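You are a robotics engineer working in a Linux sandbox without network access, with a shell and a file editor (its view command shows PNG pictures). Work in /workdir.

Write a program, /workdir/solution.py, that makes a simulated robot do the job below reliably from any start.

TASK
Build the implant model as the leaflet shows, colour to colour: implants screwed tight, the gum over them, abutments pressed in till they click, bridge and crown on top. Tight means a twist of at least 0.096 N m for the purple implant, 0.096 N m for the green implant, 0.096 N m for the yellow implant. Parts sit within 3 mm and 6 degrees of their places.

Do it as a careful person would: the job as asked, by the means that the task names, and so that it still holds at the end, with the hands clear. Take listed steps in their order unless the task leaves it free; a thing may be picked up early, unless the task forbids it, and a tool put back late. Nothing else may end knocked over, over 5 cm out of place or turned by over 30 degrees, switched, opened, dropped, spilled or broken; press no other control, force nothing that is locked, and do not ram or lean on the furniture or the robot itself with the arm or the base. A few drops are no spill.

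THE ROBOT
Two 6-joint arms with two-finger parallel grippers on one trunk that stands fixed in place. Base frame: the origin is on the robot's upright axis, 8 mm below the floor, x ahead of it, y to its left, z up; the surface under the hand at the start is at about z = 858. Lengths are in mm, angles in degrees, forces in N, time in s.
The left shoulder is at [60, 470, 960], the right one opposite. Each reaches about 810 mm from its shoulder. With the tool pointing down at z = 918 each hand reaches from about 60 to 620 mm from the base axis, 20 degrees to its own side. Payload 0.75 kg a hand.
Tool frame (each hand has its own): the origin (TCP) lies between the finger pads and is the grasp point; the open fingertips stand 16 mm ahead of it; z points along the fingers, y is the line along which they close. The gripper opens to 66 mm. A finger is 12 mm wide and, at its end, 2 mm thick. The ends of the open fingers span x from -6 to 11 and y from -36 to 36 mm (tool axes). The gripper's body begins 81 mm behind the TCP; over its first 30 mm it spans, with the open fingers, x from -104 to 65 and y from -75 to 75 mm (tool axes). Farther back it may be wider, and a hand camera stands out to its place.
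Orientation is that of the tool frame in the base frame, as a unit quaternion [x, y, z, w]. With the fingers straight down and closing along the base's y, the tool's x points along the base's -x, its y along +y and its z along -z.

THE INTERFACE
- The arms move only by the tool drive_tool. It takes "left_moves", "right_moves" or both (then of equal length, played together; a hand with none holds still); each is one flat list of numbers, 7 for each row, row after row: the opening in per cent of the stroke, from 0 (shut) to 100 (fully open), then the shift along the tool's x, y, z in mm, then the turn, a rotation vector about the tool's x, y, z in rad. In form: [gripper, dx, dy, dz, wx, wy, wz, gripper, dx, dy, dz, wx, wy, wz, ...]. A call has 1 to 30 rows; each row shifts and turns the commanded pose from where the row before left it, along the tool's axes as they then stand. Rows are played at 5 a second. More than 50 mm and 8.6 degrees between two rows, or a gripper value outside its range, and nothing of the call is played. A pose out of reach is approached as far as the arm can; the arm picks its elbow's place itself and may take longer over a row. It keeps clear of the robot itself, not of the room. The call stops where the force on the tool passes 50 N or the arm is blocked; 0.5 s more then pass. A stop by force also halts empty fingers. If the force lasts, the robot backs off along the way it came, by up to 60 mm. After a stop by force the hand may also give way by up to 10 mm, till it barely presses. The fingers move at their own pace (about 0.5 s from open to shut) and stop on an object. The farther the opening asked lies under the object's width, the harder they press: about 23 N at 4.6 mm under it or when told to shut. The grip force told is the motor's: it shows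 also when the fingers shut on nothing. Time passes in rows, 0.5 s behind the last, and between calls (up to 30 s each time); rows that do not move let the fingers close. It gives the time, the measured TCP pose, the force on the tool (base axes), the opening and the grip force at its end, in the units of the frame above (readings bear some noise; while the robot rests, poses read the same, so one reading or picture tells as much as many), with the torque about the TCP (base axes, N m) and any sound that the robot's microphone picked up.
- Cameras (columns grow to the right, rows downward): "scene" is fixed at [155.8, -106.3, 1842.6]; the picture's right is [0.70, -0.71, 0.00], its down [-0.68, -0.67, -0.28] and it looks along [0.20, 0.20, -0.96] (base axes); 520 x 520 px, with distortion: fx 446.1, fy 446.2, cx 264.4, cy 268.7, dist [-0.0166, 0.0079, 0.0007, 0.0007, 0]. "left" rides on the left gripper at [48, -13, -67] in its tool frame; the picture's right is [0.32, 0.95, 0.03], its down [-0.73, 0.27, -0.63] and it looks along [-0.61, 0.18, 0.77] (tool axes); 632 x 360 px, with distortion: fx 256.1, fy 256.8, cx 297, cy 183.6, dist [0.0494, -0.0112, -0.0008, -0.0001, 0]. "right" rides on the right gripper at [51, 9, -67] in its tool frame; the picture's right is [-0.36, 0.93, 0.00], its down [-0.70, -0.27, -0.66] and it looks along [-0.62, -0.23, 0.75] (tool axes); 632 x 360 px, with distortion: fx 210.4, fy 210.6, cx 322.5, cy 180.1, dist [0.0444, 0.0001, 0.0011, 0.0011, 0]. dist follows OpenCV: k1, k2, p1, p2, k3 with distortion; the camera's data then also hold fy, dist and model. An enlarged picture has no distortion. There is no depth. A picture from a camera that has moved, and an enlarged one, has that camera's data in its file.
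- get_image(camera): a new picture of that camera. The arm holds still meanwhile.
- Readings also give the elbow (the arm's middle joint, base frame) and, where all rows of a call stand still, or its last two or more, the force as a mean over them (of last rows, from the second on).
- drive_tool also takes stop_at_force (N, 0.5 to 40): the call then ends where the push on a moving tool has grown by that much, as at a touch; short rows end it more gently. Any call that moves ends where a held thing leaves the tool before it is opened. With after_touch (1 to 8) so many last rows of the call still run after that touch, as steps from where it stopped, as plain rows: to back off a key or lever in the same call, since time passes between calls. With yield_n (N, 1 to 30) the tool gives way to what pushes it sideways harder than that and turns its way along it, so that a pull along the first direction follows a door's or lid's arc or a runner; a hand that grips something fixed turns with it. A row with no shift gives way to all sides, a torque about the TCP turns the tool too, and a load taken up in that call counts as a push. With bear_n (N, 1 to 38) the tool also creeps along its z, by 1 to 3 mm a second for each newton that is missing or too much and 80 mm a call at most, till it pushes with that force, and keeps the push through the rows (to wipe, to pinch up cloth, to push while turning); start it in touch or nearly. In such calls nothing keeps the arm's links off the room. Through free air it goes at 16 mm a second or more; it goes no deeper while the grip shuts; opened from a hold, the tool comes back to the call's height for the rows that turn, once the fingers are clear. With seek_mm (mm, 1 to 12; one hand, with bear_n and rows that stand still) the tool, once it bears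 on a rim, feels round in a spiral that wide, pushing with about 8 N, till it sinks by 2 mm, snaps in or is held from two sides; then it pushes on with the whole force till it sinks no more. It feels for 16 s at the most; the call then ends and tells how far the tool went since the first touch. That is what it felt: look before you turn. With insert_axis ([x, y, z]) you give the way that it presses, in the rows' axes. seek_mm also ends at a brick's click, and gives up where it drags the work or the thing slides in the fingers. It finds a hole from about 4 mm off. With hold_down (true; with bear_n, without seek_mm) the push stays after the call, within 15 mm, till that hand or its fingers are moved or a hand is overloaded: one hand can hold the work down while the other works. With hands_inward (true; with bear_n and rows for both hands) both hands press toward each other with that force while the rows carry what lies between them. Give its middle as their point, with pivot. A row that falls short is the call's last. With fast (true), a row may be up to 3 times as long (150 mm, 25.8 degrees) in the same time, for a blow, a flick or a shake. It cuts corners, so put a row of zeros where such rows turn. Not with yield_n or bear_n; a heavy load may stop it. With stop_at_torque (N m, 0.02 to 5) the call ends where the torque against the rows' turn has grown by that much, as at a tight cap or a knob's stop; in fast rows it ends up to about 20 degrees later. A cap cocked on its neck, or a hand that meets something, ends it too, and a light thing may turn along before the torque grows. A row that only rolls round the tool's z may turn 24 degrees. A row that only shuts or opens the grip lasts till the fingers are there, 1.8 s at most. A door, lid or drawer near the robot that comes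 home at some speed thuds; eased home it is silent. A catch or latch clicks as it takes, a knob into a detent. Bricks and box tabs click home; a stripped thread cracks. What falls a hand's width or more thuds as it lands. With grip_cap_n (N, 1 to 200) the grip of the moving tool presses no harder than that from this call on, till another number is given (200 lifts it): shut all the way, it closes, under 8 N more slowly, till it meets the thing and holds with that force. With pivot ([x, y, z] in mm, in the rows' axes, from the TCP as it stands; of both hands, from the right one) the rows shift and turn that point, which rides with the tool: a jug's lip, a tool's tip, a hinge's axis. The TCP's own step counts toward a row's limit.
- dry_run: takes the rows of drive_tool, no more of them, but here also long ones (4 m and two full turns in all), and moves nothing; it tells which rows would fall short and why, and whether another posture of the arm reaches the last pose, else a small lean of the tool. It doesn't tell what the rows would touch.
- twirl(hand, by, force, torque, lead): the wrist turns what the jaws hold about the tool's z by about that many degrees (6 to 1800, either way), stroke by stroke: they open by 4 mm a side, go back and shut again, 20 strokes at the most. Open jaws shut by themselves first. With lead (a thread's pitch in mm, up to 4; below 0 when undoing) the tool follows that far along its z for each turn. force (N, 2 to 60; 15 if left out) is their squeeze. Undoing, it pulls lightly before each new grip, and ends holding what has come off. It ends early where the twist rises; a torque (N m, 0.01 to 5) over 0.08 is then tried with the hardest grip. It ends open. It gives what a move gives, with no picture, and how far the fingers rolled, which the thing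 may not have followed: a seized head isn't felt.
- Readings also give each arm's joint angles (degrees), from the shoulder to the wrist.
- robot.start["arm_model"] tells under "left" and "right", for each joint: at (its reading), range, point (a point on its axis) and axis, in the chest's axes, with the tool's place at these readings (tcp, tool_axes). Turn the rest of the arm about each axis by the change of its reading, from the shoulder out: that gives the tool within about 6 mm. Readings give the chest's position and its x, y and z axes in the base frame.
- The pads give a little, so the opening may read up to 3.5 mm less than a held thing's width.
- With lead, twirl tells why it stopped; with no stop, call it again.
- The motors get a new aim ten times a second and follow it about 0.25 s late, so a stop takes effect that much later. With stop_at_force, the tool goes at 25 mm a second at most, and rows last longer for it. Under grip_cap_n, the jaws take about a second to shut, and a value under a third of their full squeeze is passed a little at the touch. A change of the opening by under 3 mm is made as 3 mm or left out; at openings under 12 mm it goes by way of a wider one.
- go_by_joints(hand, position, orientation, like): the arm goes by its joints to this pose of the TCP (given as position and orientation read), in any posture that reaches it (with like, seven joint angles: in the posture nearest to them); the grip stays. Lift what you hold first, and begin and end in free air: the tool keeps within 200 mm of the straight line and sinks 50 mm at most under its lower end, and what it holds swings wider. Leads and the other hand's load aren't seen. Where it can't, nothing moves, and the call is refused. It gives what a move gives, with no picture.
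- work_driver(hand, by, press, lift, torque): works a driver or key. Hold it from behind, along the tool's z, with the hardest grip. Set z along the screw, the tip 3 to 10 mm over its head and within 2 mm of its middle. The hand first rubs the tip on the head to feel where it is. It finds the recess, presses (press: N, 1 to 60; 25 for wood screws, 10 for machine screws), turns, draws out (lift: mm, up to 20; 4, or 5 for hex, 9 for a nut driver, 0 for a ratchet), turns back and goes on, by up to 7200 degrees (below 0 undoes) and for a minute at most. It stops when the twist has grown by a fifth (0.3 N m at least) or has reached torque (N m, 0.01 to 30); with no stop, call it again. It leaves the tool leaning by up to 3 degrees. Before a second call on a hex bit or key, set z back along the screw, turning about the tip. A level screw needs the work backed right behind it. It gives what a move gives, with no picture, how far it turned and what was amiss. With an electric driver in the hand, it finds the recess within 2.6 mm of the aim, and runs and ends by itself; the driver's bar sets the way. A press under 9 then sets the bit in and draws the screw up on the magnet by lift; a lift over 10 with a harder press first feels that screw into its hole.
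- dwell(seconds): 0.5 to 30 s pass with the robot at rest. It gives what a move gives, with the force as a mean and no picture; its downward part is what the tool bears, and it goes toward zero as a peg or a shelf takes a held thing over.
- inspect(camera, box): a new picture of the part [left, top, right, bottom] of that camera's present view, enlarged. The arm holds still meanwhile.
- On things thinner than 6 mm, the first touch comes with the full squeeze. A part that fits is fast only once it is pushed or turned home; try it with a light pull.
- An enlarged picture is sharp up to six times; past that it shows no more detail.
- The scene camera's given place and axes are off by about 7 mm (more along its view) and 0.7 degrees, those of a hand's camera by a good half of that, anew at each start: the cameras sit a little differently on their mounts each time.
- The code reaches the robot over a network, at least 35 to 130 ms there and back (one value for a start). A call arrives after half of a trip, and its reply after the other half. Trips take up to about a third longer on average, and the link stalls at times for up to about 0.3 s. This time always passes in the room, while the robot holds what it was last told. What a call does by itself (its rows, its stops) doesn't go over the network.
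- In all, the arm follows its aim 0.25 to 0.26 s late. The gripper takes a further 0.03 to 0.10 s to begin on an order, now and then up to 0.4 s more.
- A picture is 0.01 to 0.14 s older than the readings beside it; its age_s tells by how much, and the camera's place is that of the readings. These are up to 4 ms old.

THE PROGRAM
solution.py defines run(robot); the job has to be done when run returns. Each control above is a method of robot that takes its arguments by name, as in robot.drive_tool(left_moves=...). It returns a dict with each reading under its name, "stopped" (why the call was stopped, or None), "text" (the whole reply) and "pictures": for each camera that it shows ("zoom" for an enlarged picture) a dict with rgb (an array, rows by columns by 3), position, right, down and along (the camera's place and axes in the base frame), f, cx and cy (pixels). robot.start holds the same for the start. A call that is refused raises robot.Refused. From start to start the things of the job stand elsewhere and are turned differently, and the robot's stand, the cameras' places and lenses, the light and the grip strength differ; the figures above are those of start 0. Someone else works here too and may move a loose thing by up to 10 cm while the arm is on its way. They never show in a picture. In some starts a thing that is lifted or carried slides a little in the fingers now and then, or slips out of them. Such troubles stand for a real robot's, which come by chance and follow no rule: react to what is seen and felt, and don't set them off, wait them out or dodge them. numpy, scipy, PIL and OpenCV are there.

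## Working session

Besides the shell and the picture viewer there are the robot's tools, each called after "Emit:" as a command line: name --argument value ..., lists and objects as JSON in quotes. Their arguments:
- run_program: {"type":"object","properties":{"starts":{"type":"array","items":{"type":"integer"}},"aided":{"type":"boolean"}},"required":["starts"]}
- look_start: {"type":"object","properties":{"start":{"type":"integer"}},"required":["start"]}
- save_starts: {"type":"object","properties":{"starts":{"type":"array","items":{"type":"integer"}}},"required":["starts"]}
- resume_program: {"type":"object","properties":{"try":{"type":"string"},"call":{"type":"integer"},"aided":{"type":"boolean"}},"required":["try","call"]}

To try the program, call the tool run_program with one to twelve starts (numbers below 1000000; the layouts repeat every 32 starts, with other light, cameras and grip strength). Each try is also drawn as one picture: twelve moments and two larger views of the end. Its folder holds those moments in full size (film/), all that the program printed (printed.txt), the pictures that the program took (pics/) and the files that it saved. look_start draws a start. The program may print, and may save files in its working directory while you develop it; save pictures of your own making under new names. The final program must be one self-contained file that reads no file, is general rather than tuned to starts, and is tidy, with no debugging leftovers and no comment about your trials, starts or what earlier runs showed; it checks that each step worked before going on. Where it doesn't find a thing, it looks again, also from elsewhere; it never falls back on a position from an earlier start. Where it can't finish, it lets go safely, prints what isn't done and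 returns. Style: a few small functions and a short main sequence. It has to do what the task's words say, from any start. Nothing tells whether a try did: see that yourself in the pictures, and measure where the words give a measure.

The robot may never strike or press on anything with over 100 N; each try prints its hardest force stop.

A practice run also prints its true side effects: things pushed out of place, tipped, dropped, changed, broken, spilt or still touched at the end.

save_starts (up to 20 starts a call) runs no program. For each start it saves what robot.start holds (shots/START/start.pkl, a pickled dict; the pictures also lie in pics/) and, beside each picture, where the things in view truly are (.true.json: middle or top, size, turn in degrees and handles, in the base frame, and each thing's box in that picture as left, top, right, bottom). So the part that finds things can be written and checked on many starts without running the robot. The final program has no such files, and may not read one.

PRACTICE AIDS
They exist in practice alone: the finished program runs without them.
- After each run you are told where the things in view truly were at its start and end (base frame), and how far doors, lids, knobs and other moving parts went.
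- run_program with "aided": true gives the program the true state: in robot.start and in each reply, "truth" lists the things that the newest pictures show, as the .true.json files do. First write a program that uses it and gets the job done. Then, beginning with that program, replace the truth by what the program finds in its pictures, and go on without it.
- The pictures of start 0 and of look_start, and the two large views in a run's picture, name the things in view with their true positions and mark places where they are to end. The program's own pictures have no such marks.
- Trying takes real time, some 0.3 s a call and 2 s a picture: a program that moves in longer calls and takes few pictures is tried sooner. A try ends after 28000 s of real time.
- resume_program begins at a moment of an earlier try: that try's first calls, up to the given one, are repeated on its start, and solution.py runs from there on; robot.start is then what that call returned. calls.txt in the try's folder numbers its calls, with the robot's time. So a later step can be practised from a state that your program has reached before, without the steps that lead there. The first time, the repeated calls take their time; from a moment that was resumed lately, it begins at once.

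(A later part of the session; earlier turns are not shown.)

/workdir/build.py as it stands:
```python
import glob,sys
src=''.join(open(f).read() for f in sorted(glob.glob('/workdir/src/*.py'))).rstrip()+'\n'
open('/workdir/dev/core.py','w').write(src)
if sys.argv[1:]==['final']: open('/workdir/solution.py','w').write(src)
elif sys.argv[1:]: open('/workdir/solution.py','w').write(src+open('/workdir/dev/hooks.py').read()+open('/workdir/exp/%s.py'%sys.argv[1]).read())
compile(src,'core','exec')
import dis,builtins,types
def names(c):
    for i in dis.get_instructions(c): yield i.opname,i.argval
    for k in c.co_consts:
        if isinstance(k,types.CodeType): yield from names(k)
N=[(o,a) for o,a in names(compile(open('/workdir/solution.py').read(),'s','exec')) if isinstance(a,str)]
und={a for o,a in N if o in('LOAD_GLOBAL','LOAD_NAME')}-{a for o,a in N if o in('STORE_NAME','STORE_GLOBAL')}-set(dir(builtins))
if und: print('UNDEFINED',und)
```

```bash
cd /workdir; ls src; cat src/30*.py src/40*.py
```

```text
10_geometry.py
20_shapes.py
30_vision.py
40_things.py
50_arm.py
60_bench.py
70_plan.py
80_handle.py
90_task.py
# ---------------------------------------------------------------- pictures

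LOOKS_LIKE = {("ivory", "bone"): 1, ("yellow", "wood"): .6}


class View:
    """An undistorted picture with the pose of its camera."""

    def __init__(self, picture, camera, white):
        self.camera, self.eye = camera, camera[:3, 3]
        self.f, self.centre = picture["f"], np.array([picture["cx"], picture["cy"]])
        self.rgb = picture["rgb"].astype(np.float32) / np.float32(white)
        self.size = np.array(self.rgb.shape[1::-1])
        self.maps, self.rests, self.blockers = {}, {}, []

    def behind(self, blockers):
        """Tells the view which other shapes stand where."""
        self.blockers, self.rests = blockers, {}
        return self

    def local(self, points):
        return (np.asarray(points) - self.eye) @ self.camera[:3, :3]

    def project(self, points):
        p = self.local(points)
        return self.centre + self.f * p[..., :2] / np.maximum(p[..., 2:], 5)

    def ray(self, pixel):
        return self.camera[:3, :3] @ np.r_[(pixel - self.centre) / self.f, 1]

    def on_level(self, pixel, z):
        ray = self.ray(pixel)
        return self.eye + ray * (z - self.eye[2]) / min(ray[2], -1e-3)

    def holds(self, pixels, margin=0):
        return np.all((pixels >= margin) & (pixels < self.size - 1 - margin), axis=-1)

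    def map(self, colour):
        if colour not in self.maps:
            self.maps[colour] = colour_map(self.rgb, colour)
        return self.maps[colour]

    def paint(self, canvas, points, value, scale=1.0, shift=0):
        if self.local(points)[:, 2].min() > 12:
            pixels = np.clip(self.project(points) * scale + shift, -4e3, 4e3)
            cv2.fillConvexPoly(canvas, cv2.convexHull(np.int32(pixels.round())), value)

    def unexplained(self, colour):
        """The colour map without what the other known things account for."""
        if colour not in self.rests:
            known = np.zeros(self.size[::-1], np.float32)
            pieces = [(1 if p.colour in (colour, "paper") else LOOKS_LIKE.get((colour, p.colour), 0), p, place)
                      for shape, place in self.blockers for p in shape.pieces if p.sign > 0]
            for likeness, piece, place in sorted(pieces, key=lambda p: p[0]):
                if likeness:
                    self.paint(known, apply(place, piece.corners), likeness)
            self.rests[colour] = self.map(colour) * (self.map(colour) > cv2.dilate(known, np.ones((5, 5))))
        return self.rests[colour]


class Camera:
    """The scene camera, or the one that rides on an arm."""

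    def __init__(self, robot, name, arm=None):
        self.robot, self.name, self.arm = robot, name, arm
        self.whole = picture = robot.start["pictures"][name]
        axes = Rotation.from_matrix(np.transpose([picture[k] for k in ("right", "down", "along")])).as_matrix()
        self.mount = inv(self.carrier()) @ pose(axes, picture["position"])
        self.whites = []

    def carrier(self):
        return self.arm.tool if self.arm else np.eye(4)

    def look(self, points=None, margin=0.0, balance=False):
        """An enlarged picture of these points; with `balance`, it also serves to learn the colour cast."""
        whole = View(self.whole, self.carrier() @ self.mount, 1)
        middle, half = whole.size / 2, whole.size / 2
        if points is not None:
            pixels = np.clip(whole.project(points), 0, whole.size)
            extra = 2 * margin * whole.f / max(whole.local(points)[:, 2].mean(), 40)
            half = half * np.clip(max((np.ptp(pixels, axis=0) + extra) / whole.size), 1 / 6, 1)
            middle = np.clip((pixels.min(0) + pixels.max(0)) / 2, half, whole.size - half)
        box = [int(round(v)) for v in (*(middle - half), *(middle + half))]
        picture = self.robot.inspect(camera=self.name, box=box)["pictures"]["zoom"]
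        if balance or not self.whites:
            self.whites.append(colour_cast(picture["rgb"]))
        return View(picture, whole.camera, np.median(self.whites, axis=0))


def colour_cast(rgb):
    """The hue of the bright, nearly grey pixels, which are mostly the table."""
    rgb = rgb[::3, ::3].reshape(-1, 3) + 1.0
    grey = (rgb.min(1) > .45 * np.percentile(rgb[:, 1], 90)) & (np.ptp(rgb, axis=1) < .2 * rgb.max(1))
    rgb = np.vstack([rgb[grey & (rgb.max(1) < 250)], np.ones(3)])
    return np.median(rgb / rgb.mean(1, keepdims=True), axis=0)


def colour_map(rgb, colour):
    """How much each pixel is of that colour, from 0 to 1."""
    r, g, b = cv2.split(cv2.GaussianBlur(rgb, (0, 0), 1.2 if colour in ("ivory", "paper") else .8))
    warm, red = (np.minimum(r, g) - b) / (g + 15), (r - g) / (r + 15)
    light = np.maximum(np.maximum(r, g), b) / np.percentile(g[::4, ::4], 85)

    def band(v, a, b, c=8, d=9):
        return np.clip(np.minimum((v - a) / (b - a), (d - v) / (d - c)), 0, 1)

    if colour == "green":
        return band((g - np.maximum(r, b)) / (g + 15), .03, .4)
    if colour == "purple":
        return band((b - g) / (b + 15), .1, .55)
    if colour == "yellow":
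        return band(warm - .6 * np.maximum(red - .22, 0) + 2 * np.clip(.1 - red, 0, .1) * (g > 200), .25, .7)
    if colour in ("pink", "lit pink"):
        out = band((r - np.maximum(g, b)) / (r + 15) - np.maximum(warm, 0), .04, .24)
        if colour == "lit pink" and out.max() > .5:
            out *= np.minimum(g / np.percentile(g[out > .5], 75), 1.2) ** 2
    elif colour == "dark":
        out = band(-light, -.7, -.3) * band(-abs(warm) - abs(red), -.6, -.35)
    elif colour == "wood":
        out = band(warm, .06, .18, .52, .66) * band(red, .08, .145)
    elif colour == "bone":
        out = band(warm, .04, .16, .4, .55) * band(red, -.1, -.02, .15, .22)
    elif colour == "ivory":
        glare = .1 * band(light, 1.08, 1.14) * (g > 235)
        out = band(np.maximum(warm + red / 2, glare), .015, .1, .2, .27) * band(red, -.12, -.06, .11, .2)
        out *= band(light, .22, .4)
    else:
        out = band(warm + red / 2, .005, .055, .2, .27) * band(light, .25, .5)
    return cv2.morphologyEx(out, cv2.MORPH_OPEN, np.ones((3, 3), np.uint8))


def sample(image, pixels):
    pixels = pixels.astype(np.float32)
    return cv2.remap(image, pixels[..., 0], pixels[..., 1], cv2.INTER_LINEAR, borderMode=cv2.BORDER_REPLICATE)


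def outline(shape, place, view):
    """Points on the visible colour edges of a shape: corner pairs, weights, picture normals and pieces.

    Also how many there would be without the other things."""
    corners = apply(place, shape.corners)
    pixels, depth = view.project(corners), view.local(corners)[:, 2]
    eye = apply(inv(place), view.eye)
    found = [np.zeros((0, 6))]
    for k, piece in enumerate(shape.pieces):
        index = shape.index[k][depth[shape.index[k]] > 12]
        if piece.colour is None or len(index) < len(piece.corners) or not piece.faces(eye):
            continue
        a = index[cv2.convexHull(pixels[index].astype(np.float32), returnPoints=False)[:, 0]]
        b = np.roll(a, -1)
        side = pixels[b] - pixels[a]
        length = norm(side, axis=1) + 1e-9
        ends = np.cumsum(length)
        along = np.arange(1, ends[-1], np.clip(ends[-1] / 60, 3, 12))
        i = np.searchsorted(ends, along)
        normal = piece.sign * side[i, ::-1] * [1, -1] / length[i, None]
        found.append(np.c_[a[i], b[i], 1 - (ends[i] - along) / length[i], normal, np.full(len(i), k)])
    found = np.vstack(found)
    found = found[view.holds(view.project(apply(place, shape.between(found))), 4)]
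    points, owner = shape.between(found), found[:, 5].astype(int)
    hidden = np.zeros(len(found), bool)
    colours = np.array([p.colour if p.solid else "" for p in shape.pieces])[owner]
    for k, piece in enumerate(shape.pieces):
        hidden |= piece.crossed(eye, points, np.where(colours == piece.colour, 1e3, -1.0)) & (owner != k)
    whole = np.sum(~hidden)
    for other, at in view.blockers:
        into = inv(at) @ place
        start, ends = apply(into, eye), apply(into, points)
        sight = unit(apply(into, shape.middle) - start)
        if norm(np.cross(other.middle - start, sight)) < other.radius + shape.radius:
            for piece in other.pieces:
                hidden |= piece.crossed(start, ends, np.where(colours == piece.colour, 1e3, -1.0))
    return found[~hidden], whole


def find_edges(shape, place, view, reach):
    """For each outline point: where the picture has that edge, within `reach` pixels, and how clear it is."""
    found = outline(shape, place, view)[0]
    pixels, normal = view.project(apply(place, shape.between(found))), found[:, 3:5]
    if not len(found):
        return found, pixels, np.zeros(0)
    steps = np.arange(-int(reach) - 3, int(reach) + 4)
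    lines = pixels[:, None] + steps[:, None] * normal[:, None]
    colours = np.array([p.colour for p in shape.pieces])[found[:, 5].astype(int)]
    profile = np.zeros(lines.shape[:2])
    for colour in set(colours):
        profile[colours == colour] = sample(view.map(colour), lines[colours == colour])
    drop = sum(profile[:, 3 - k:len(steps) - 3 - k] - profile[:, 3 + k:len(steps) - 3 + k] for k in (1, 2, 3)) / 3
    best = np.argmax(drop * (1 - .4 * (steps[3:-3] / reach) ** 2), axis=1)
    clear = np.clip((drop[np.arange(len(best)), best] - .08) / .15, 0, 1)
    pixels = pixels + steps[3:-3][best, None] * normal
    fine = np.arange(-3, 3.1, .5)
    rgb = sample(view.rgb, pixels[:, None] + fine[:, None] * normal[:, None])
    contrast = rgb[:, -2:].mean(1) - rgb[:, :2].mean(1)
    slope = np.maximum(np.einsum("ijk,ik->ij", np.diff(rgb, axis=1), contrast), 0) ** 2 + 1e-6
    return found, pixels + (slope @ (fine[1:] - .25) / slope.sum(1))[:, None] * normal, clear


def fit(shape, start, view, slack, reach, axes=np.eye(3)):
    """Moves a shape until its outline lies on the edges in the view, which are sought within `reach` mm.

    slack: how far (mm, degrees) its middle is expected to be off on each of the axes. Returns its pose and
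    the share of the outline that was matched."""
    middle, loose = pose(position=shape.middle), np.kron(np.eye(2), axes) / slack
    place, stiff = start, loose @ loose.T
    for stage in (1, 1, .5, .25, .12, 0):
        zoom = view.f / max(norm(apply(place, shape.middle) - view.eye), 30)
        pixels = np.clip(stage * reach * zoom, 3, 60)
        found, seen, clear = find_edges(shape, place, view, pixels)
        points, normal = shape.between(found), found[:, 3:5]
        for _ in range(3):
            world = apply(place, points)
            p = view.local(world)
            miss = np.sum(normal * (seen - view.project(world)), axis=1)
            slope = np.c_[normal, -np.sum(normal * p[:, :2], axis=1) / p[:, 2]] * view.f / p[:, 2:]
            slope = slope @ view.camera[:3, :3].T
            slope = np.c_[slope, np.radians(np.cross(world - apply(place, shape.middle), slope))]
            weight = clear / (4 + .2 * zoom ** 2) / (1 + (2.5 * miss / pixels) ** 2) ** 2
            step = np.linalg.solve(stiff + slope.T @ (slope * weight[:, None]),
                                   stiff @ gap(place @ middle, start @ middle) + slope.T @ (miss * weight))
            place = moved(place @ middle, step) @ inv(middle)
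    leeway, enough = {"ivory": (.5, 25), "bone": (.15, 90)}.get(shape.pieces[0].colour, (.15, 25))
    matched = clear / (1 + (miss / (1 + leeway * zoom)) ** 4)
    return place, matched.sum() / max(len(matched), enough)


def overlay(shape, place, view, reach):
    """Slides a shape across the view, by up to `reach` mm, to where its colours match best; and how well."""
    middle = apply(place, shape.middle)
    depth = max(view.local(middle)[2], 30)
    step = max(view.f / depth * shape.radius / 30, 1)
    margin = int(reach * view.f / depth / step) + 1
    size = np.maximum(view.size / step, 2).astype(int)
    pieces = [p for p in shape.pieces if p.colour and p.sign > 0]
    match = 0
    for colour in {p.colour for p in pieces}:
        mask = np.zeros(size[::-1] + 2 * margin, np.float32)
        for piece in pieces:
            if piece.colour == colour:
                view.paint(mask, apply(place, piece.corners), 1, size / view.size, margin)
        mask -= cv2.GaussianBlur(mask, (0, 0), 5)
        seen = cv2.resize(view.unexplained(colour), size, interpolation=cv2.INTER_AREA)
        match = match + cv2.matchTemplate(mask, seen, cv2.TM_CCORR) / (abs(mask).sum() / 2 + 1)
    _, best, _, corner = cv2.minMaxLoc(match)
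    slide = (margin - np.array(corner)) * view.size / size
    return shifted(place, view.on_level(view.project(middle) + slide, middle[2]) - middle), best


def blobs(view, colour, level, areas):
    """Middle and heading, on a level, of each patch of that colour with an area (mm^2) in the range."""
    count, labels, stats, centres = cv2.connectedComponentsWithStats(np.uint8(view.unexplained(colour) > .5))
    for k in range(1, count):
        middle = view.on_level(centres[k], level)
        if areas[0] < stats[k, 4] * (view.local(middle)[2] / view.f) ** 2 < areas[1] and stats[k, 4] > 9:
            way = np.linalg.eigh(np.cov(np.nonzero(labels == k)[::-1]))[1][:, 1]
            yield middle, heading(view.on_level(centres[k] + way, level) - middle)


# ---------------------------------------------------------------- the things (mm at full size; the size is measured)

COLOURS = ("yellow", "purple", "green")
HOLE_X = {"yellow": -63, "purple": -21, "green": 63}
JAW_TOP, HEAD_HEIGHT, SHANK_LENGTH, PIN_LENGTH, PITCH, THREAD = 57, 14, 30, 9, 4, 10.5
# Levels above the jaw's top at which a part's foot meets its place, and to which it then sinks.
ENTRY = {"implant": 0, "gum": HEAD_HEIGHT, "abutment": HEAD_HEIGHT, "bridge": 35, "crown": 35}
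SEATED = {"implant": THREAD - SHANK_LENGTH, "gum": 0, "abutment": HEAD_HEIGHT - PIN_LENGTH, "bridge": 17, "crown": 17}


def jaw_model():
    yield block(86, 23.8, 12, JAW_TOP, 5), "bone"
    yield block(105, 50, 0, 17, 2.1), "dark"
    for colour, bore in zip(COLOURS, (8.8, 9.95, 10.95)):
        yield lathe([(14.4, JAW_TOP)], HOLE_X[colour]), colour
        yield lathe([(bore, JAW_TOP)], HOLE_X[colour]), colour, -1
        yield lathe([(7.07, 17.1)], HOLE_X[colour], -37), colour


def implant_model(colour, threaded):
    ridge = 7 + COLOURS.index(colour)
    root = ridge - (1.3 if threaded else .5)
    yield lathe([(12, 30), (12, 43), (11, 44)]), colour
    yield lathe([(ridge - 3.3, 0), (root, 2.4 if threaded else 3.4), (root, 31)], sides=24), colour
    for z in range(4, 30, 4) if threaded else ():
        yield lathe([(root, z - 2), (ridge, z), (root, z + 2)], sides=24), colour


def abutment_model(colour):
    pin = 4.4 + .75 * COLOURS.index(colour)
    yield lathe([(pin - 1.2, 0), (pin, 1.2), (pin, 10)]), colour
    yield lathe([(11, 9), (11, 12)]), colour
    yield lathe([(7, 11), (7, 28), (5, 30)]), colour


def gum_model():
    yield block(86, 24, 0, 15, 4.3), "pink"
    for x in HOLE_X.values():
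        yield lathe([(13, 15)], x), "lit pink", -1


def tooth(rings, squareness, cusps, x=0):
    """Two halves with the groove between them. Each ring: height, half length, half width and waviness."""
    for side in (0, 180):
        a = np.radians(np.linspace(-99, 99, 23) + side + 90 * (cusps == 2))
        r = (abs(np.cos(a)) ** squareness + abs(np.sin(a)) ** squareness) ** (-1 / squareness)
        yield np.vstack([np.c_[x + half_x * r * np.cos(a), half_y * r * np.sin(a), z - wave * np.cos(cusps * a)]
                         for z, half_x, half_y, wave in rings]), "ivory"


def crown_model():
    yield from tooth([(0, 12.5, 13.1, 0), (5, 16.1, 18.4, 0), (12, 17.5, 18.4, 0), (19, 18.3, 18.1, 0),
                      (25.5, 18.2, 17.2, 1.1), (30.3, 16.5, 14.9, 2.8)], 2.6, 2)


def bridge_model():
    for x in (-42, 0, 42):
        yield from tooth([(0, 17, 16.6, 0), (5, 19.1, 18.9, 0), (12, 20.3, 18.9, 0), (19, 21.3, 18.5, 0),
                          (24.5, 20.4, 17.3, 1.5), (28.1, 16.7, 14.6, 4.6)], 3.2, 4, x)


def leaflet_model():
    yield [(x, y + d, z) for x in (-203, 203) for y, z in ((-93, 1), (51, 256)) for d in (0, .5)], "paper"
    yield [(x, y, z) for x in (-200, 200) for y, z in ((-88, 0), (53, 250), (94, 0))], None


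def lamp_model():
    yield lathe([(35.5, 0), (35.5, 6), (16, 16)], sides=24), "dark"
    yield lathe([(14, 10), (14, 60), (19, 75), (14, 100)], sides=12), "dark"
    yield lathe([(24, 60), (28, 125)], sides=12), None


def pole_model():
    yield lathe([(24, 60), (65, 500)], sides=12), None


def trunk_model():
    yield block(80, 250, 0, 1020) - 70 * X, None


def fence_model():
    """What may stand round the jaw, in its frame, as long as nothing else has been looked at."""
    yield block(900, 300, 0, 60) + 170 * Y, None
    yield [(x, y, z) for x in (-900, 900) for y, z in ((105, 0), (250, 260), (600, 0))], None
    yield block(900, 200, 0, 600) + 390 * Y, None


class Thing:
    """attitudes, odd: the rotations in which it mostly rests, and those in which it may also be found."""

    def __init__(self, name, colour, attitudes, *models, odd=()):
        self.name, self.kind, self.colour, self.attitudes, self.odd = name, name.split()[-1], colour, attitudes, odd
        self.round = self.kind in ("implant", "abutment")
        self.models, self.place, self.level = [list(m) for m in models], None, None
        self.favourite, self.missed, self.moves = np.eye(4), [], 0
        self.resize(.96)

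    def resize(self, scale):
        self.scale, self.shapes = scale, [Shape(model, scale) for model in self.models]
        self.shape = self.shapes[0]

    def corners(self):
        return apply(self.place, self.shape.corners)

    def middle(self):
        return apply(self.place, self.shape.middle)

    def lowest(self, place):
        return apply(place, self.shape.corners)[:, 2].min()

    def resting(self, rotation, over, level):
        """Its pose with that rotation, its middle over a point and its lowest point on a level."""
        spot = np.asarray(over[:2]) - (rotation @ self.shape.middle)[:2]
        return pose(rotation, [*spot, level - (self.shape.corners @ rotation[2]).min()])

    def fit(self, start, view, slack, reach, axes=np.eye(3)):
        place, score = fit(self.shape, start, view, slack, reach, axes)
        return fit(self.shapes[1], place, view, slack, 1.2, axes) if self.shapes[1:] else (place, score)


def attitudes(tilt, step, span=360):
    return [turn(Z, yaw) @ turn(Y, tilt) for yaw in range(0, span, step)]


def make_things():
    ends = attitudes(0, 360) + attitudes(180, 360) + attitudes(45, 45) + attitudes(140, 45)
    sides = [yaw @ turn(X, roll) for yaw in attitudes(0, 15) for roll in (90, 120, 160, 180)]
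    things = [Thing("jaw", "bone", attitudes(0, 180), jaw_model()),
              Thing("leaflet", "paper", [], leaflet_model()),
              Thing("gum", "pink", attitudes(0, 180), gum_model()),
              Thing("bridge", "ivory", attitudes(0, 15, 180), bridge_model(), odd=sides),
              Thing("crown", "ivory", attitudes(0, 30, 180), crown_model(), odd=sides + attitudes(90, 30))]
    for name, height in (("tall stand", 36), ("low stand", 20)):
        things.append(Thing(name, "wood", [np.eye(3), turn(X, 90)], [(block(84, 24, 0, height, 2), "wood")]))
    things += [Thing(f"{which} lamp", "dark", [np.eye(3)], lamp_model()) for which in ("left", "right")]
    for k, colour in enumerate(COLOURS):
        models = implant_model(colour, False), implant_model(colour, True)
        things.append(Thing(f"{colour} implant", colour, attitudes(79 + 2 * k, 20), *models, odd=ends))
        things.append(Thing(f"{colour} abutment", colour, attitudes(103, 20), abutment_model(colour), odd=ends))
    return {thing.name: thing for thing in things}
```

```bash
cd /workdir; python build.py final; wc solution.py; cp -r src tmp/src_051; cp solution.py tmp/final_051.py; cat src/50*.py
```

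```text
 1871 11740 92573 solution.py
# ---------------------------------------------------------------- the arms

ELBOW, FOREARM, HAND = np.array([59.55, 0, 300]), 300, 199.7
LINKS = [(0 * X, Z), (0 * X, Y), (ELBOW, Y), (0 * X, X), (FOREARM * X, Y), (HAND * X, X)]
LOWEST, HIGHEST = np.array([-130, -70, 31, -166, 14, -168]), np.array([130, 66, 161, 166, 119, 168])
LEEWAY, SWEEP = np.array([1, 1, 2, 1, 1, 1]), np.array([3, 2, 2, 1, 1.5, .4])
STIFFNESS = np.array([43, 265, 227, 78, 37, 10.4]) * 1000 * np.radians(1) ** 2
MOST_SLACK = np.array([.2, .8, .7, .6, .6, .3])
WIDEST, PADS = 66.0, np.array([3.3, 0, 10])
SOUNDS = {"snap": 1, "click": 1, "pop": -1}


def beads(start, end, count, crowding=1.0):
    """A row of balls (x, y, z, radius)."""
    return np.add(start, np.outer(np.linspace(0, 1, count) ** crowding, np.subtract(end, start)))


FINGER = np.vstack([beads((tip, .5, 15.2, .8), (root, 12, -40, 9.5), 11, 1.5)
                    for tip, root in ((-.5, -12), (4, 0), (8.5, 13))]
                   + [beads((-14, 11, z, 12), (20, 11, z, 12), 3) for z in (-54, -68)])
BODY = np.vstack([beads((4, -62, -91, 24), (4, 62, -91, 24), 7), beads((-20, 0, -100, 24), (30, 0, -88, 22), 3),
                  beads((60, -16, -83, 20), (60, 16, -83, 20), 3), beads((-6, 0, -120, 34), (0, 0, -205, 38), 4)]
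                 + [beads((-94, y, -114, 20), (-45, y, -128, 20), 3) for y in (-11, 11)])


def hand_balls(opening):
    finger = FINGER + [0, opening / 2, 0, 0]
    return np.vstack([finger, finger * [1, -1, 1, 1], BODY])


@functools.lru_cache(None)
def hand_shape(opening):
    """The fingers and the gripper's body, a little larger than they are."""
    tip = [(x, y, 16.5) for x in (-1.5, 9.7) for y in (-.7, 2)]
    waist = [(x, y, -14) for x in (-12.5, 16) for y in (1.8, 16)]
    root = [(x, y, z) for x, z in ((-26, -54), (24, -40), (24, -54)) for y in (2, 24)]
    fingers = [(np.add(corners, opening / 2 * Y) * [1, side, 1],) for side in (-1, 1)
               for corners in (tip + waist, waist + root)]
    return Shape(fingers + [(block(20, 76, -105, -60),), (block(36, 30, -235, -100),),
                            (block(40, 23, -142, -97) - 72 * X,), (block(20, 25, -98, -76) + 50 * X,)])


def fingertips(opening):
    corners = [(x, y, 16) for x in (-.7, 8.9) for y in (-.35, 1.25)]
    corners += [(-11.2, 2.55, -14), (15, 2.55, -14), (-11.2, 8.65, -14), (15, 14.65, -14)]
    return Shape([(np.add(corners, opening / 2 * Y) * [1, side, 1], "dark") for side in (-1, 1)])


FOREARM_SHAPE = Shape([(block(180, 32, -30, 30) + 150 * X,)])
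SUBSETS = np.array(list(itertools.product((0, 1), repeat=6))[1:])


class Arm:
    """joints and tool are true values: the motors' readings with the calibrated offsets."""

    def __init__(self, robot, name):
        self.robot, self.name, side = robot, name, 1 if name == "right" else -1
        self.signs, self.shoulder = np.array([side, 1, 1, side, 1, side]), np.array([60, -470 * side, 960])
        self.parked = np.array([85 * side, -12, 100, 0, 92, 0])
        self.offsets, self.slack, self.opening = np.zeros(6), np.zeros((3, 6)), WIDEST
        self.held, self.grasp, self.source, self.clicks = None, None, None, 0
        self.note(robot.start)
        self.aim = self.first = self.joints
        self.camera = Camera(robot, name, self)

    def frames(self, joints):
        frame, out = pose(position=self.shoulder), []
        for (link, axis), degrees in zip(LINKS, np.transpose(joints - np.array([0, 0, 90, 0, 0, 0]))):
            frame = frame @ pose(turn(axis, degrees), link)
            out.append(frame)
        return out

    def tool_at(self, joints):
        return self.frames(joints)[-1] @ pose(turn(Y, 90))

    def solve(self, tool):
        """The joints for one tool pose or many; out of reach, the elbow comes out straight."""
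        x, y, z = np.transpose(tool[..., :3, 3] - HAND * tool[..., :3, 2] - self.shoulder)
        upper, crook = norm(ELBOW), np.arctan2(ELBOW[0], ELBOW[2])
        bend = np.arccos(np.clip((x * x + y * y + z * z - upper ** 2 - FOREARM ** 2) / (2 * upper * FOREARM), -1, 1))
        lean = np.arctan2(np.hypot(x, y), z) - np.arctan2(FOREARM * np.sin(bend), upper + FOREARM * np.cos(bend))
        arm = np.degrees([np.arctan2(y, x), lean - crook, bend + crook])
        m = turn(Y, 90 - arm[1] - arm[2]) @ turn(Z, -arm[0]) @ tool[..., :3, :3] @ turn(Y, -90)
        wrist = np.degrees([np.arctan2(m[..., 1, 0], -m[..., 2, 0]), np.arccos(np.clip(m[..., 0, 0], -1, 1)),
                            np.arctan2(m[..., 0, 1], m[..., 0, 2])])
        return np.transpose(np.concatenate([arm, wrist]))

    def jacobian(self, joints, point):
        """How a point that rides with the tool shifts (mm), and the tool turns, for a degree of each joint."""
        frames = self.frames(joints)
        axes = np.array([frame[:3, :3] @ axis for frame, (_, axis) in zip(frames, LINKS)])
        return np.c_[np.radians(np.cross(axes, [point - frame[:3, 3] for frame in frames])), axes].T

    def balls(self, joints, opening, load=None):
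        """Balls that fill the forearm, the hand and a load (points in the tool frame), for many postures."""
        frames = self.frames(joints)
        hand = hand_balls(opening) if load is None else np.vstack([hand_balls(opening), np.c_[load, 0 * load[:, 0]]])
        forearm = beads((60, 0, 0, 36), (260, 0, 0, 36), 6)
        points = [balls[:, :3] @ frame[:, :3, :3].swapaxes(1, 2) + frame[:, None, :3, 3]
                  for balls, frame in ((hand, frames[5] @ pose(turn(Y, 90))), (forearm, frames[2]))]
        return np.concatenate(points, axis=1), np.r_[hand[:, 3], forearm[:, 3]]

    def spread(self):
        return self.width if self.held else self.opening

    def load(self):
        return apply(self.grasp, self.held.shape.corners[::5]) if self.held else None

    def bodies(self):
        return [(hand_shape(round(self.width)), self.tool), (FOREARM_SHAPE, self.frames(self.joints)[2])]

    def note(self, reply):
        """Takes in a reply; the joint and the pose readings are merged, as both are rounded."""
        read = np.delete(reply[f"{self.name}_joint angles"], 2) * self.signs
        told = pose(Rotation.from_quat(reply[f"{self.name}_orientation"]).as_matrix(), reply[f"{self.name}_position"])
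        trust = np.repeat([.2, .4], 3)
        slopes = self.jacobian(read, told[:3, 3]) * trust[:, None]
        read += np.linalg.solve(slopes.T @ slopes + np.eye(6), slopes.T @ (gap(self.tool_at(read), told) * trust))
        self.reply, self.joints, self.width = reply, read + self.offsets, reply[f"{self.name}_gripper_width"]
        self.tool = self.tool_at(self.joints)
        if self.held:
            self.held.place = self.tool @ self.grasp
            if self.width < 4 or "left the tool" in reply["text"]:
                self.held.place, self.held = None, None

    def bears(self):
        """Whether the hand presses down on something by more than the joints' friction can account for."""
        return self.reply[f"{self.name}_contact_force"][2] > 17

    def lag(self, joints, ways):
        """How far the aim must lie from the joints to move each one up (1) or down (-1), or to hold it (0)."""
        lean, forearm = np.radians([joints[1] + 11, joints[1] + joints[2]])
        load = 5.9 * np.sin(lean) + 3.4 * np.sin(forearm)
        sag, friction = np.array([0, -.3 - .17 * load, -.25, 0, -.05, 0]), [.14, .6 + .09 * load, .55, .22, .3, .13]
        return sag + ways * friction + self.slack[ways + 1, range(6)] - self.offsets

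    def play(self, aims, **options):
        """Sends the motors through these aims, one row each; tells whether they got through."""
        with contextlib.suppress(self.robot.Refused):
            if all(self.drive(aims[first:first + 30], options) for first in range(0, len(aims), 30)):
                return True
        self.jump(self.joints)
        return False

    def drive(self, aims, options):
        tools = self.tool_at(np.array([self.aim, *aims]))
        steps = inv(tools[:-1]) @ tools[1:]
        rows = np.c_[np.full(len(steps), 100 * self.opening / WIDEST), steps[:, :3, 3],
                     Rotation.from_matrix(steps[:, :3, :3]).as_rotvec()]
        self.note(self.robot.drive_tool(**{f"{self.name}_moves": rows.ravel().tolist()}, **options))
        self.aim, text = aims[-1], self.reply["text"]
        self.clicks += sum(text.count(sound) * worth for sound, worth in SOUNDS.items())
        return not self.reply["stopped"] and "out of reach" not in text

    def jump(self, joints):
        """Aims the motors at a posture outright, whatever their aim was."""
        aim, self.aim = joints + self.lag(joints, np.zeros(6, int)), self.joints - self.offsets
        tool = self.tool_at(aim)
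        with contextlib.suppress(self.robot.Refused):
            self.note(self.robot.go_by_joints(hand=self.name, position=tool[:3, 3].tolist(),
                                              orientation=Rotation.from_matrix(tool[:3, :3]).as_quat().tolist(),
                                              like=np.insert(aim * self.signs, 2, 0).tolist()))
            self.aim = aim

    def ease(self):
        """Takes off the push, by aiming the motors at where they are."""
        self.play(np.linspace(self.aim, self.joints + self.lag(self.joints, np.zeros(6, int)), 7)[1:])

    def follow(self, path, pace=1.0, newtons=0):
        """Eases through these postures, the aim leading each joint by its lag, pressing down with that force."""
        path = np.array([self.joints, *np.clip(path, LOWEST - 4 * LEEWAY, HIGHEST + 4 * LEEWAY)])
        tools = self.tool_at(fine := subdivide(path))
        turns = Rotation.from_matrix((inv(tools[:-1]) @ tools[1:])[:, :3, :3]).magnitude()
        cost = np.max([norm(np.diff(tools[:, :3, 3], axis=0), axis=1) / 50, np.degrees(turns) / 14,
                       abs(np.diff(fine, axis=0)).max(1) / 16], axis=0) / pace + 1e-6
        share = np.linspace(0, 1, int(1.5 * cost.sum()) + 4)[1:]
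        at = np.interp((3 - 2 * share) * share ** 2 * cost.sum(), np.r_[0, cost.cumsum()], range(len(fine)))
        stops = np.transpose([np.interp(at, range(len(fine)), joint) for joint in fine.T])
        ways, aims, passed = np.zeros(6, int), [], path[0]
        for stop in stops:
            moves = abs(stop - passed) > .15
            ways, passed = np.where(moves, np.sign(stop - passed), ways).astype(int), np.where(moves, stop, passed)
            aims.append(stop + self.lag(stop, ways) + self.give(stop, newtons, self.tool[:3, 3]))
        return self.play(aims, fast=True)

    def rise(self, height):
        """Lifts the tool, in a straight line if that is within reach."""
        path = np.array([self.solve(shifted(self.tool, step * Z)) for step in np.linspace(0, height, 5)[1:]])
        return self.follow(path, .3) if joint_margin(path).min() > -4 else self.dip(-height, .3)

    def nudge(self, step):
        """A small move of some joints, from which their lag is learnt."""
        ways, goal = np.sign(step).astype(int), self.joints + step
        if abs(step).max() > 2.5 or joint_margin(goal) < -4:
            self.follow([goal], .3)
            return
        aim = goal + self.lag(goal, ways)
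        self.play([self.aim + (aim - self.aim) * share for share in (.6, .9, 1)])
        gone = self.joints - goal + step
        for way in (-1, 1):
            miss = aim - self.joints - self.lag(self.joints, np.full(6, way))
            stuck = (ways == way) & (gone * way < np.minimum(.3 * abs(step), .06))
            told = (ways == way) | (gone * way > .12)
            self.slack[way + 1] += np.clip(.5 * miss * told + .07 * way * stuck, -.3, .3)
        self.slack = np.clip(self.slack, -MOST_SLACK, MOST_SLACK)
        self.slack[1] = (self.slack[0] + self.slack[2]) / 2

    def settle(self, goal, tolerance, point=(0, 0, 0), tries=14):
        """Brings a point of the tool frame, and the tool's turn, within the tolerance (mm, degrees) of a pose.

        Each joint moves in small jerks, so only those are moved that are worth their jerk."""
        goal, point = goal @ pose(position=point), pose(position=point)
        self.slack *= .8
        for k in range(tries):
            error = gap(self.tool @ point, goal) / tolerance
            if norm(error) < 1 + k / tries or self.bears():
                break
            slopes = self.jacobian(self.joints, goal[:3, 3]) / np.array(tolerance)[:, None] * SUBSETS[:, None]
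            steps = np.linalg.solve(slopes.swapaxes(1, 2) @ slopes + .02 * np.eye(6), (error @ slopes)[..., None])
            rest, jerks = norm(error - (slopes @ steps)[..., 0], axis=1), .09 * norm(slopes, axis=(1, 2))
            self.nudge(steps[np.hypot(rest, jerks).argmin(), :, 0])

    def dipped(self, joints, depth):
        """The posture in which the shoulder alone has lowered the tool by that much."""
        return joints + np.eye(6)[1] * np.degrees(depth / norm((self.tool_at(joints)[:3, 3] - self.shoulder)[:2]))

    def dip(self, depth, pace=.12):
        return self.follow([self.dipped(self.joints, depth)], pace)

    def give(self, joints, newtons, point):
        """How far beyond each joint must be aimed to press down at a point with that force."""
        return -newtons * self.jacobian(joints, point)[2] / STIFFNESS if newtons else 0

    def push(self, newtons, point):
        return self.play([self.aim + self.give(self.joints, newtons, point)] * 3)

    def grip(self, opening):
        self.opening = min(opening, WIDEST)
        return self.play([self.aim] * 2)


def subdivide(path, step=2.0):
    return np.vstack([path[:1]] + [np.linspace(a, b, int(abs(b - a).max() / step) + 2)[1:]
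                                   for a, b in zip(path[:-1], path[1:])])


def joint_margin(joints):
    return np.min(np.minimum(joints - LOWEST, HIGHEST - joints) / LEEWAY, axis=-1)
```

```bash
cd /workdir; cat src/60*.py
```

```text
# ---------------------------------------------------------------- the bench: what is where, and ways between it


class Trouble(Exception):
    """A step that can't be done."""


class Bench:
    def __init__(self, robot):
        self.robot, self.scene = robot, Camera(robot, "scene")
        self.arms = [Arm(robot, "left"), Arm(robot, "right")]
        self.things, self.homes = make_things(), {}
        self.jaw, self.table, self.top, self.fences = self.things["jaw"], 850.0, None, []

    def fence_off(self, model, places):
        """Sets what the arms keep clear of besides the things."""
        self.fences = [(Shape(trunk_model()), np.eye(4))] + [(Shape(model()), place) for place in places]

    def other(self, arm):
        return self.arms[arm is self.arms[0]]

    def nearest_arm(self, point):
        return min(self.arms, key=lambda arm: norm(arm.shoulder - point))

    def grow(self, factor):
        for thing in self.things.values():
            thing.resize(1 if thing.kind == "lamp" else thing.scale * factor)

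    def seat(self, part, level):
        """The pose of a part over its place, at a level above the jaw's top."""
        x = {"gum": 0, "bridge": 21, "crown": HOLE_X["yellow"]}.get(part.kind, HOLE_X.get(part.colour))
        return self.jaw.place @ pose(position=part.scale * np.array([x, 0, JAW_TOP + level]))

    def fix(self, part, level):
        """Notes a part as mounted; the gum counts as a piece of the jaw from then on."""
        part.level, part.place = level, self.seat(part, level)
        if part.kind == "gum":
            self.jaw.models[0] += [(corners + JAW_TOP * Z, *rest) for corners, *rest in part.models[0]]
            self.jaw.colour, part.place = part.colour, None
            self.jaw.resize(self.jaw.scale)

    def found(self, thing, place):
        thing.place = place
        self.homes.setdefault(thing, place)
        for part in self.things.values():
            if part.level is not None and part.place is not None:
                part.place = self.seat(part, part.level)

    def loose(self, without):
        """The things, but one, that may be lifted."""
        return [t for t in self.things.values() if t.place is not None and t.level is None and t is not without
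                and t.kind not in ("jaw", "leaflet", "lamp")]

    def rivals(self, thing):
        """The things that this one may be mistaken for."""
        return [t for t in self.things.values()
                if t.colour == thing.colour and t is not thing and t.level is None and t.kind != "lamp"]

    def solids(self, *without):
        things = [(t.shape, t.place) for t in self.things.values() if t.place is not None and t not in without]
        return things + [body for arm in self.arms if arm not in without for body in arm.bodies()]

    def room(self, arm, joints, opening, without=(), load=None):
        """For each posture, the arm's least gap to the things, and to the table."""
        points, radii = arm.balls(joints, opening, load)
        flat, sizes = points.reshape(-1, 3), np.tile(radii, len(points))
        gaps = [shape.room(place, flat, sizes) for shape, place in self.solids(arm, *without) + self.fences]
        return np.min(gaps, axis=0).reshape(len(points), -1).min(1), (points[..., 2] - radii).min(1) - self.table


def routes(arm, goal):
    yield [goal]
    for lift in (25, 50, 90, 150):
        yield [arm.dipped((arm.joints + goal) / 2, -lift), goal]
        yield [arm.dipped(arm.joints, -lift), arm.dipped(goal, -lift), goal]
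    for lift, shoulder, elbow in itertools.product((50, 120), (-15, -40), (80, 110)):
        tucked = [np.r_[end[0], shoulder, elbow, end[3:]] for end in (arm.joints, goal)]
        yield [arm.dipped(arm.joints, -lift), *tucked, arm.dipped(goal, -lift), goal]
    random = np.random.default_rng(0)
    for spread in np.linspace(5, 30, 150):
        first, last = arm.dipped(arm.joints, -random.uniform(0, 80)), arm.dipped(goal, -random.uniform(0, 80))
        between = np.linspace(first, last, 5)[1:-1:2] + random.normal(0, spread, (2, 6))
        yield [first, *np.clip(between, LOWEST, HIGHEST), last, goal]


def attainable(bench, arm, joints, overlap):
    """Whether a posture passes the joints' limits, and reaches into things, by less than the overlap."""
    gaps = bench.room(arm, joints[None], arm.spread(), [arm.held])
    return joint_margin(joints) > -overlap and np.min(gaps) > -overlap


def travel(bench, arm, goal):
    """Takes an arm to a posture by the lowest way that keeps clear of everything."""
    if not attainable(bench, arm, goal, 6):
        return False
    best, least = None, 12.0
    for route in routes(arm, goal):
        postures = subdivide(np.array([arm.joints, *route]))
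        things, table = bench.room(arm, postures, arm.spread(), [arm.held], arm.load())
        gaps = np.minimum(things, table - 8)
        gone = np.r_[0, np.cumsum(abs(np.diff(postures, axis=0)).max(1))]
        lack = np.max(np.minimum(18, np.minimum(gaps[0] + gone / 2, gaps[-1] + (gone[-1] - gone) / 2)) - gaps)
        if lack < least:
            best, least = route, lack - 1
        if lack < 1:
            break
    return best is not None and arm.follow(best, .7 if arm.held else 1)


def park(bench, *arms):
    for arm in arms or bench.arms:
        if abs(arm.joints - arm.parked).max() > 8:
            if not any(travel(bench, arm, arm.parked) for _ in range(3)):
                raise Trouble(f"the {arm.name} arm found no free way back")
            arm.jump(arm.parked)


# ---------------------------------------------------------------- finding things

AREAS = {"jaw": (3000, 25000), "gum": (1500, 16000), "bridge": (1500, 12000), "crown": (400, 5000),
         "stand": (1200, 25000), "lamp": (2000, 16000), "implant": (60, 2500), "abutment": (40, 2000)}


def in_place(bench, thing, view, spot):
    """The best pose and score of a part as it sits or leans in its place, if that is near the spot."""
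    if thing.kind not in SEATED or norm((bench.seat(thing, 0)[:3, 3] - spot)[:2]) > 60:
        return None, 0
    leaning = bench.seat(thing, ENTRY[thing.kind] - 3) @ pose(np.array(attitudes(10, 60) + attitudes(32, 30)))
    starts = [bench.seat(thing, SEATED[thing.kind]), *(leaning if thing.round else [])]
    slack = [2, 2, 2, 8, 8, 8] if thing.round else [2, 2, 2, 1, 1, 8]
    return max((fit_seen(thing, start, view, slack, 4) for start in starts), key=lambda found: found[1])


def fit_seen(thing, start, view, slack, reach):
    """A fit that counts less if most of the thing is hidden."""
    place, score = thing.fit(start, view, slack, reach)
    if .3 < score < .8:
        place, score = thing.fit(place, view, slack, 3)
    seen, whole = outline(thing.shape, place, view)
    return place, score * min(1, len(seen) / (.4 * whole + 1))


def recognise(bench, thing, view, spot, way, *ignored):
    """Tries the attitudes of a thing on the patch near a spot; returns the best pose and its score."""
    view.behind(bench.solids(thing, *ignored))
    reach, best = .7 * thing.shape.radius, in_place(bench, thing, view, spot)
    every = thing.attitudes + thing.odd if thing.odd else []
    for rotations, on_top, doubt in ((thing.attitudes, False, 0), (thing.odd, False, .04), (every, True, .08)):
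        slack = [10, 10, 10, 20, 20, 20] if thing.round or doubt else [15, 15, 4, 1, 1, 10]
        guesses = [thing.resting(turn(Z, way) @ rotation, spot, bench.table) for rotation in rotations]
        guesses = [overlay(thing.shape, grounded(bench, thing, guess, view, on_top), view, reach) for guess in guesses]
        for guess, _ in sorted(guesses, key=lambda guess: -guess[1])[:6]:
            place, score = fit_seen(thing, grounded(bench, thing, guess, view, on_top), view, slack, 4 + reach / 10)
            if score - doubt > best[1]:
                far = norm(place[:3, 3] - view.eye) > 400
                best = grounded(bench, thing, place, view, on_top) if far else place, score - doubt
            if best[1] > .85:
                return best
    return best


def grounded(bench, thing, place, view, on_top):
    """Slides a pose along the sight line to the table, or as far above it as keeps it out of the other things.

    With on_top, it ends in front of them all."""
    core = apply(place, {"implant": 37, "abutment": 16}.get(thing.kind, 8) * thing.scale * Z)
    lifts = np.arange(0, 120 if thing.odd else 1, 1.5) + bench.table - thing.lowest(place)
    steps = np.outer(lifts, (core - view.eye) / min(core[2] - view.eye[2], -1))
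    free = np.ones(len(steps), bool)
    for other in bench.things.values():
        if other.kind in ("jaw", "stand", "gum") and other.place is not None:
            free &= other.shape.room(other.place, core + steps, np.full(len(steps), 5.0)) > 0
    return shifted(place, steps[np.argmax(np.minimum.accumulate(free[::-1])[::-1] if on_top else free)])


def search(bench, thing, camera, views):
    """Looks closely at each patch in the views that may be the thing; sets its place if it is found.

    A patch counts the less, the better it also suits another thing of that colour."""
    level, radius = bench.table + min(thing.shape.half[2], 25), min(thing.shape.radius, 120)
    spots, best = [], (None, 0)
    for view in views:
        for spot, way in blobs(view.behind(bench.solids(thing)), thing.colour, level, AREAS[thing.kind]):
            if 180 < spot[0] < 850 and all(norm(spot - other) > 12 for other, _ in spots):
                spots.append((spot, way))
    last_seen = [350, 0, 0] if thing.place is None else thing.middle()
    for spot, way in sorted(spots, key=lambda s: norm(s[0] - last_seen)):
        view = camera.look([spot], 1.2 * radius + 15)
        place, score = recognise(bench, thing, view, spot, way)
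        if score > .6:
            rival = max([.5] + [recognise(bench, other, view, spot, way, thing)[1] for other in bench.rivals(thing)])
            if score > rival - .06 * (score > .8):
                best = max(best, (place, score - (rival - .5) / 2), key=lambda found: found[1])
        if best[1] > .8:
            break
    if best[0] is not None:
        bench.found(thing, best[0])
    return best[0] is not None


def overview(bench):
    return [bench.scene.look([[480, y, bench.table]], 290, balance=True) for y in (0, 300, -280)]


def find_leaflet(bench):
    leaflet, behind = bench.things["leaflet"], bench.jaw.place[:3, 3] + [260, 120, 0]
    view, found = bench.scene.look([behind + 100 * Z], 380).behind(bench.solids(leaflet)), []
    for scale, yaw in itertools.product((.95, .975, 1, 1.025), range(-110, -69, 10)):
        leaflet.resize(scale)
        guess = overlay(leaflet.shape, pose(turn(Z, yaw), behind), view, 160)[0]
        found.append((*leaflet.fit(overlay(leaflet.shape, guess, view, 40)[0], view, [40, 40, 3, 1, 1, 8], 25), scale))
    leaflet.place, _, scale = max(found, key=lambda f: f[1])
    leaflet.resize(scale)


def find_lamps(bench):
    """The places of the lamps; one may stand on either side of the leaflet, which may hide it from the scene camera."""
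    for lamp, side in ((bench.things["left lamp"], -1), (bench.things["right lamp"], 1)):
        spot = apply(bench.things["leaflet"].place, 280 * side * X)
        seen = search(bench, lamp, bench.scene, [bench.scene.look([spot], 200)])
        if seen or any(peek(bench, lamp, spot, distances) for distances in ((200, 450), (450, 550))):
            yield lamp.place
        park(bench)


def survey(bench):
    find_leaflet(bench)
    bench.fence_off(pole_model, list(find_lamps(bench)))
    views = overview(bench)
    for kind in ("stand", "gum", "bridge", "crown", "implant", "abutment"):
        for thing in bench.things.values():
            if thing.kind == kind:
                search(bench, thing, bench.scene, views)
    feet = np.vstack([t.corners() for t in bench.things.values() if t.place is not None])[:, :2]
    bench.top = Piece([(*foot, z) for foot in feet[ConvexHull(feet).vertices] for z in (0, 2000)])


def stays(bench, thing, views):
    """Whether one of the views shows a thing where it is thought to be."""
    return thing.place is not None and any(
        fit(thing.shape, thing.place, view.behind(bench.solids(thing)), [2, 2, 1, 1, 1, 2], 3)[1] > .6
        for view in views if view.holds(view.project(thing.middle())))


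def peek(bench, thing, spot, distances=(200, 300)):
    """Looks for a thing round a spot with the nearer hand's camera."""
    arm = bench.nearest_arm(spot)
    park(bench, bench.other(arm))
    arm.opening = WIDEST
    posture = view_along(bench, arm, spot, distances, -Z)
    return travel(bench, arm, posture) and search(bench, thing, arm.camera, [arm.camera.look()])


def sweep(bench, thing):
    """Looks for a thing with the hands' cameras, all over the table."""
    spots = [bench.jaw.place[:3, 3] + [x, y, 0] for x in (0, 140) for y in range(-375, 400, 150)]
    spots.sort(key=lambda spot: spot[1] if thing.place is None else norm(spot - thing.middle()))
    return any(peek(bench, thing, spot) for spot in spots)


def refresh(bench, wanted):
    """With the arms out of the way, finds again whatever is no longer in its place."""
    for _ in range(2):
        park(bench)
        views = overview(bench)
        lost = [t for t in bench.things.values() if t.level is None and t.kind not in ("leaflet", "lamp")
                and not (stays(bench, t, views) or search(bench, t, bench.scene, views))]
        lost = [t for t in lost if (t is wanted or t.place is None) and not sweep(bench, t)]
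        if wanted not in lost:
            return
        for thing in bench.rivals(wanted):
            thing.place = None
    raise Trouble(f"the {wanted.name} was not found")


# ---------------------------------------------------------------- calibration on the jaw


def free(bench, arm, postures, distance):
    """Those of the postures that are within reach and that far from everything."""
    postures = postures[joint_margin(postures) > 0][:500]
    if len(postures):
        postures = postures[np.minimum(*bench.room(arm, postures, arm.spread(), [arm.held], arm.load())) > distance]
    return postures


def viewpoints(bench, arm, target, distances):
    """Free postures in which the hand's camera faces the target."""
    random = np.random.default_rng(0)
    gazes = Rotation.random(20000, rng=random).as_matrix()
    eyes = target - gazes[:, :, 2] * random.uniform(*distances, (len(gazes), 1))
    tools = pose(gazes @ turn(X, -12), eyes) @ inv(arm.camera.mount)
    postures = arm.solve(tools[(gazes[:, 2, 2] < -.5) & (tools[:, 2, 2] < -.4)])
    return free(bench, arm, postures[joint_margin(postures) > 3], 22)


def view_along(bench, arm, target, distances, way):
    """The viewpoint from which the camera looks most nearly that way."""
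    return max(viewpoints(bench, arm, target, distances), default=arm.joints,
               key=lambda joints: (arm.tool_at(joints) @ arm.camera.mount)[:3, 2] @ way)


def unlike(postures, start, count):
    """Some of the postures, as different from each other as may be."""
    chosen = [start]
    for _ in range(min(count, len(postures))):
        chosen.append(postures[norm((postures[:, None] - chosen) * SWEEP, axis=2).min(1).argmax()])
    return chosen[1:]


def sight_jaw(bench, arm):
    """Pictures the jaw from all round; returns the joints and the jaw's pose in the camera for each view."""
    jaw, sights, fingers = bench.jaw, [], []
    postures = unlike(viewpoints(bench, arm, jaw.middle(), (180, 300)), arm.joints, 12)
    while postures:
        postures.sort(key=lambda joints: abs(joints - arm.joints).max())
        if not travel(bench, arm, postures.pop(0)):
            continue
        view = arm.camera.look(balance=True).behind(arm.bodies())
        place = overlay(jaw.shape, jaw.place, view, 60)[0]
        for reach in (12, 8, 3):
            place, score = jaw.fit(place, view, [20, 20, 20, 5, 5, 5], reach)
        if score > .6:
            sights.append((arm, arm.joints, inv(view.camera) @ place))
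        place, score = fit(fingertips(arm.width), arm.tool, view.behind([]), [4, 4, 4, .3, .3, .3], 8)
        fingers.append(inv(view.camera) @ place)
    park(bench, arm)
    return sights, np.median(fingers, axis=0)[:3, 3]


def calibrate(bench):
    """Finds the joints' offsets, the cameras' true seats, the things' size and the table's height."""
    jaw, cameras = bench.jaw, [arm.camera for arm in bench.arms] + [bench.scene]
    view = bench.scene.look(jaw.corners(), 15).behind(bench.solids(jaw))
    from_above = inv(view.camera) @ jaw.fit(jaw.place, view, [20, 20, 40, 3, 3, 3], 5)[0]
    (left, right), fingers = zip(*[sight_jaw(bench, arm) for arm in bench.arms])
    sights, weights = left + right, np.ones((len(left + right), 1))

    def unpack(x):
        mounts = [moved(camera.mount, step) for camera, step in zip(cameras, x[12:30].reshape(3, 6))]
        return x[:12].reshape(2, 6), mounts, pose(turn(Z, x[33]), x[30:33]), 1 + x[34] / 100

    def misses(x):
        offsets, mounts, place, growth = unpack(x)
        seen = [(arm.tool_at(joints + offsets[bench.arms.index(arm)]) @ mounts[bench.arms.index(arm)], sight)
                for arm, joints, sight in sights] + [(mounts[2], from_above)]
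        out = np.array([gap(place, camera @ pose(sight[:3, :3], growth * sight[:3, 3])) for camera, sight in seen])
        return np.r_[np.ravel(out[:-1] * weights / np.repeat([.5, .25], 3)), out[-1] / [1, 1, 2, .4, .4, .1],
                     np.ravel([apply(mount, seen) for mount, seen in zip(mounts, fingers)]) / .5,
                     x[:30] / ([1, .7, .7, 3, 3, 3] * 2 + [4, 4, 4, .5, .5, .5] * 2 + [8, 8, 12, .7, .7, .7])]

    x = np.r_[np.zeros(30), jaw.place[:3, 3], heading(jaw.place[:, 0]), 0]
    for _ in range(3):
        result = least_squares(misses, x, method="lm", x_scale=1.0, max_nfev=300)
        x, spread = result.x, norm(result.fun[:6 * len(sights)].reshape(-1, 6), axis=1, keepdims=True) / weights
        weights = 1 / np.hypot(1, (spread / 4) ** 2)
    offsets, mounts, jaw.place, growth = unpack(x)
    for camera, mount in zip(cameras, mounts):
        camera.mount = mount
    for arm, offset in zip(bench.arms, offsets):
        arm.offsets = arm.offsets + offset
        arm.note(arm.reply)
    bench.grow(growth)
    bench.table = jaw.place[2, 3]
    return min(len(left), len(right)) > 4 and np.median(spread) < 4


def find_jaw(bench, arm, roll):
    """Looks for the jaw with the scene camera, or with an arm's from where it began, with the wrist rolled."""
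    if arm is None:
        return search(bench, bench.jaw, bench.scene, overview(bench))
    arm.jump(arm.first + np.eye(6)[5] * roll)
    seen = search(bench, bench.jaw, arm.camera, [arm.camera.look(balance=True)])
    arm.jump(arm.parked)
    if seen:
        bench.jaw.place = overlay(bench.jaw.shape, bench.jaw.place, bench.scene.look(bench.jaw.corners(), 60), 60)[0]
    return seen


def prepare(bench):
    for arm in bench.arms:
        arm.jump(arm.parked)
    rolls = itertools.cycle((-40, 0, 40))
    for arm, scale in itertools.product((None, *bench.arms), (.96, .92, 1, .88, 1.04, .94, .98)):
        bench.grow(scale / bench.jaw.scale)
        if find_jaw(bench, arm, next(rolls)):
            bench.fence_off(fence_model, [pose(turn(Z, -90), bench.jaw.place[:3, 3])])
            if calibrate(bench):
                return survey(bench)
    raise Trouble("the jaw model was not seen well enough")
```

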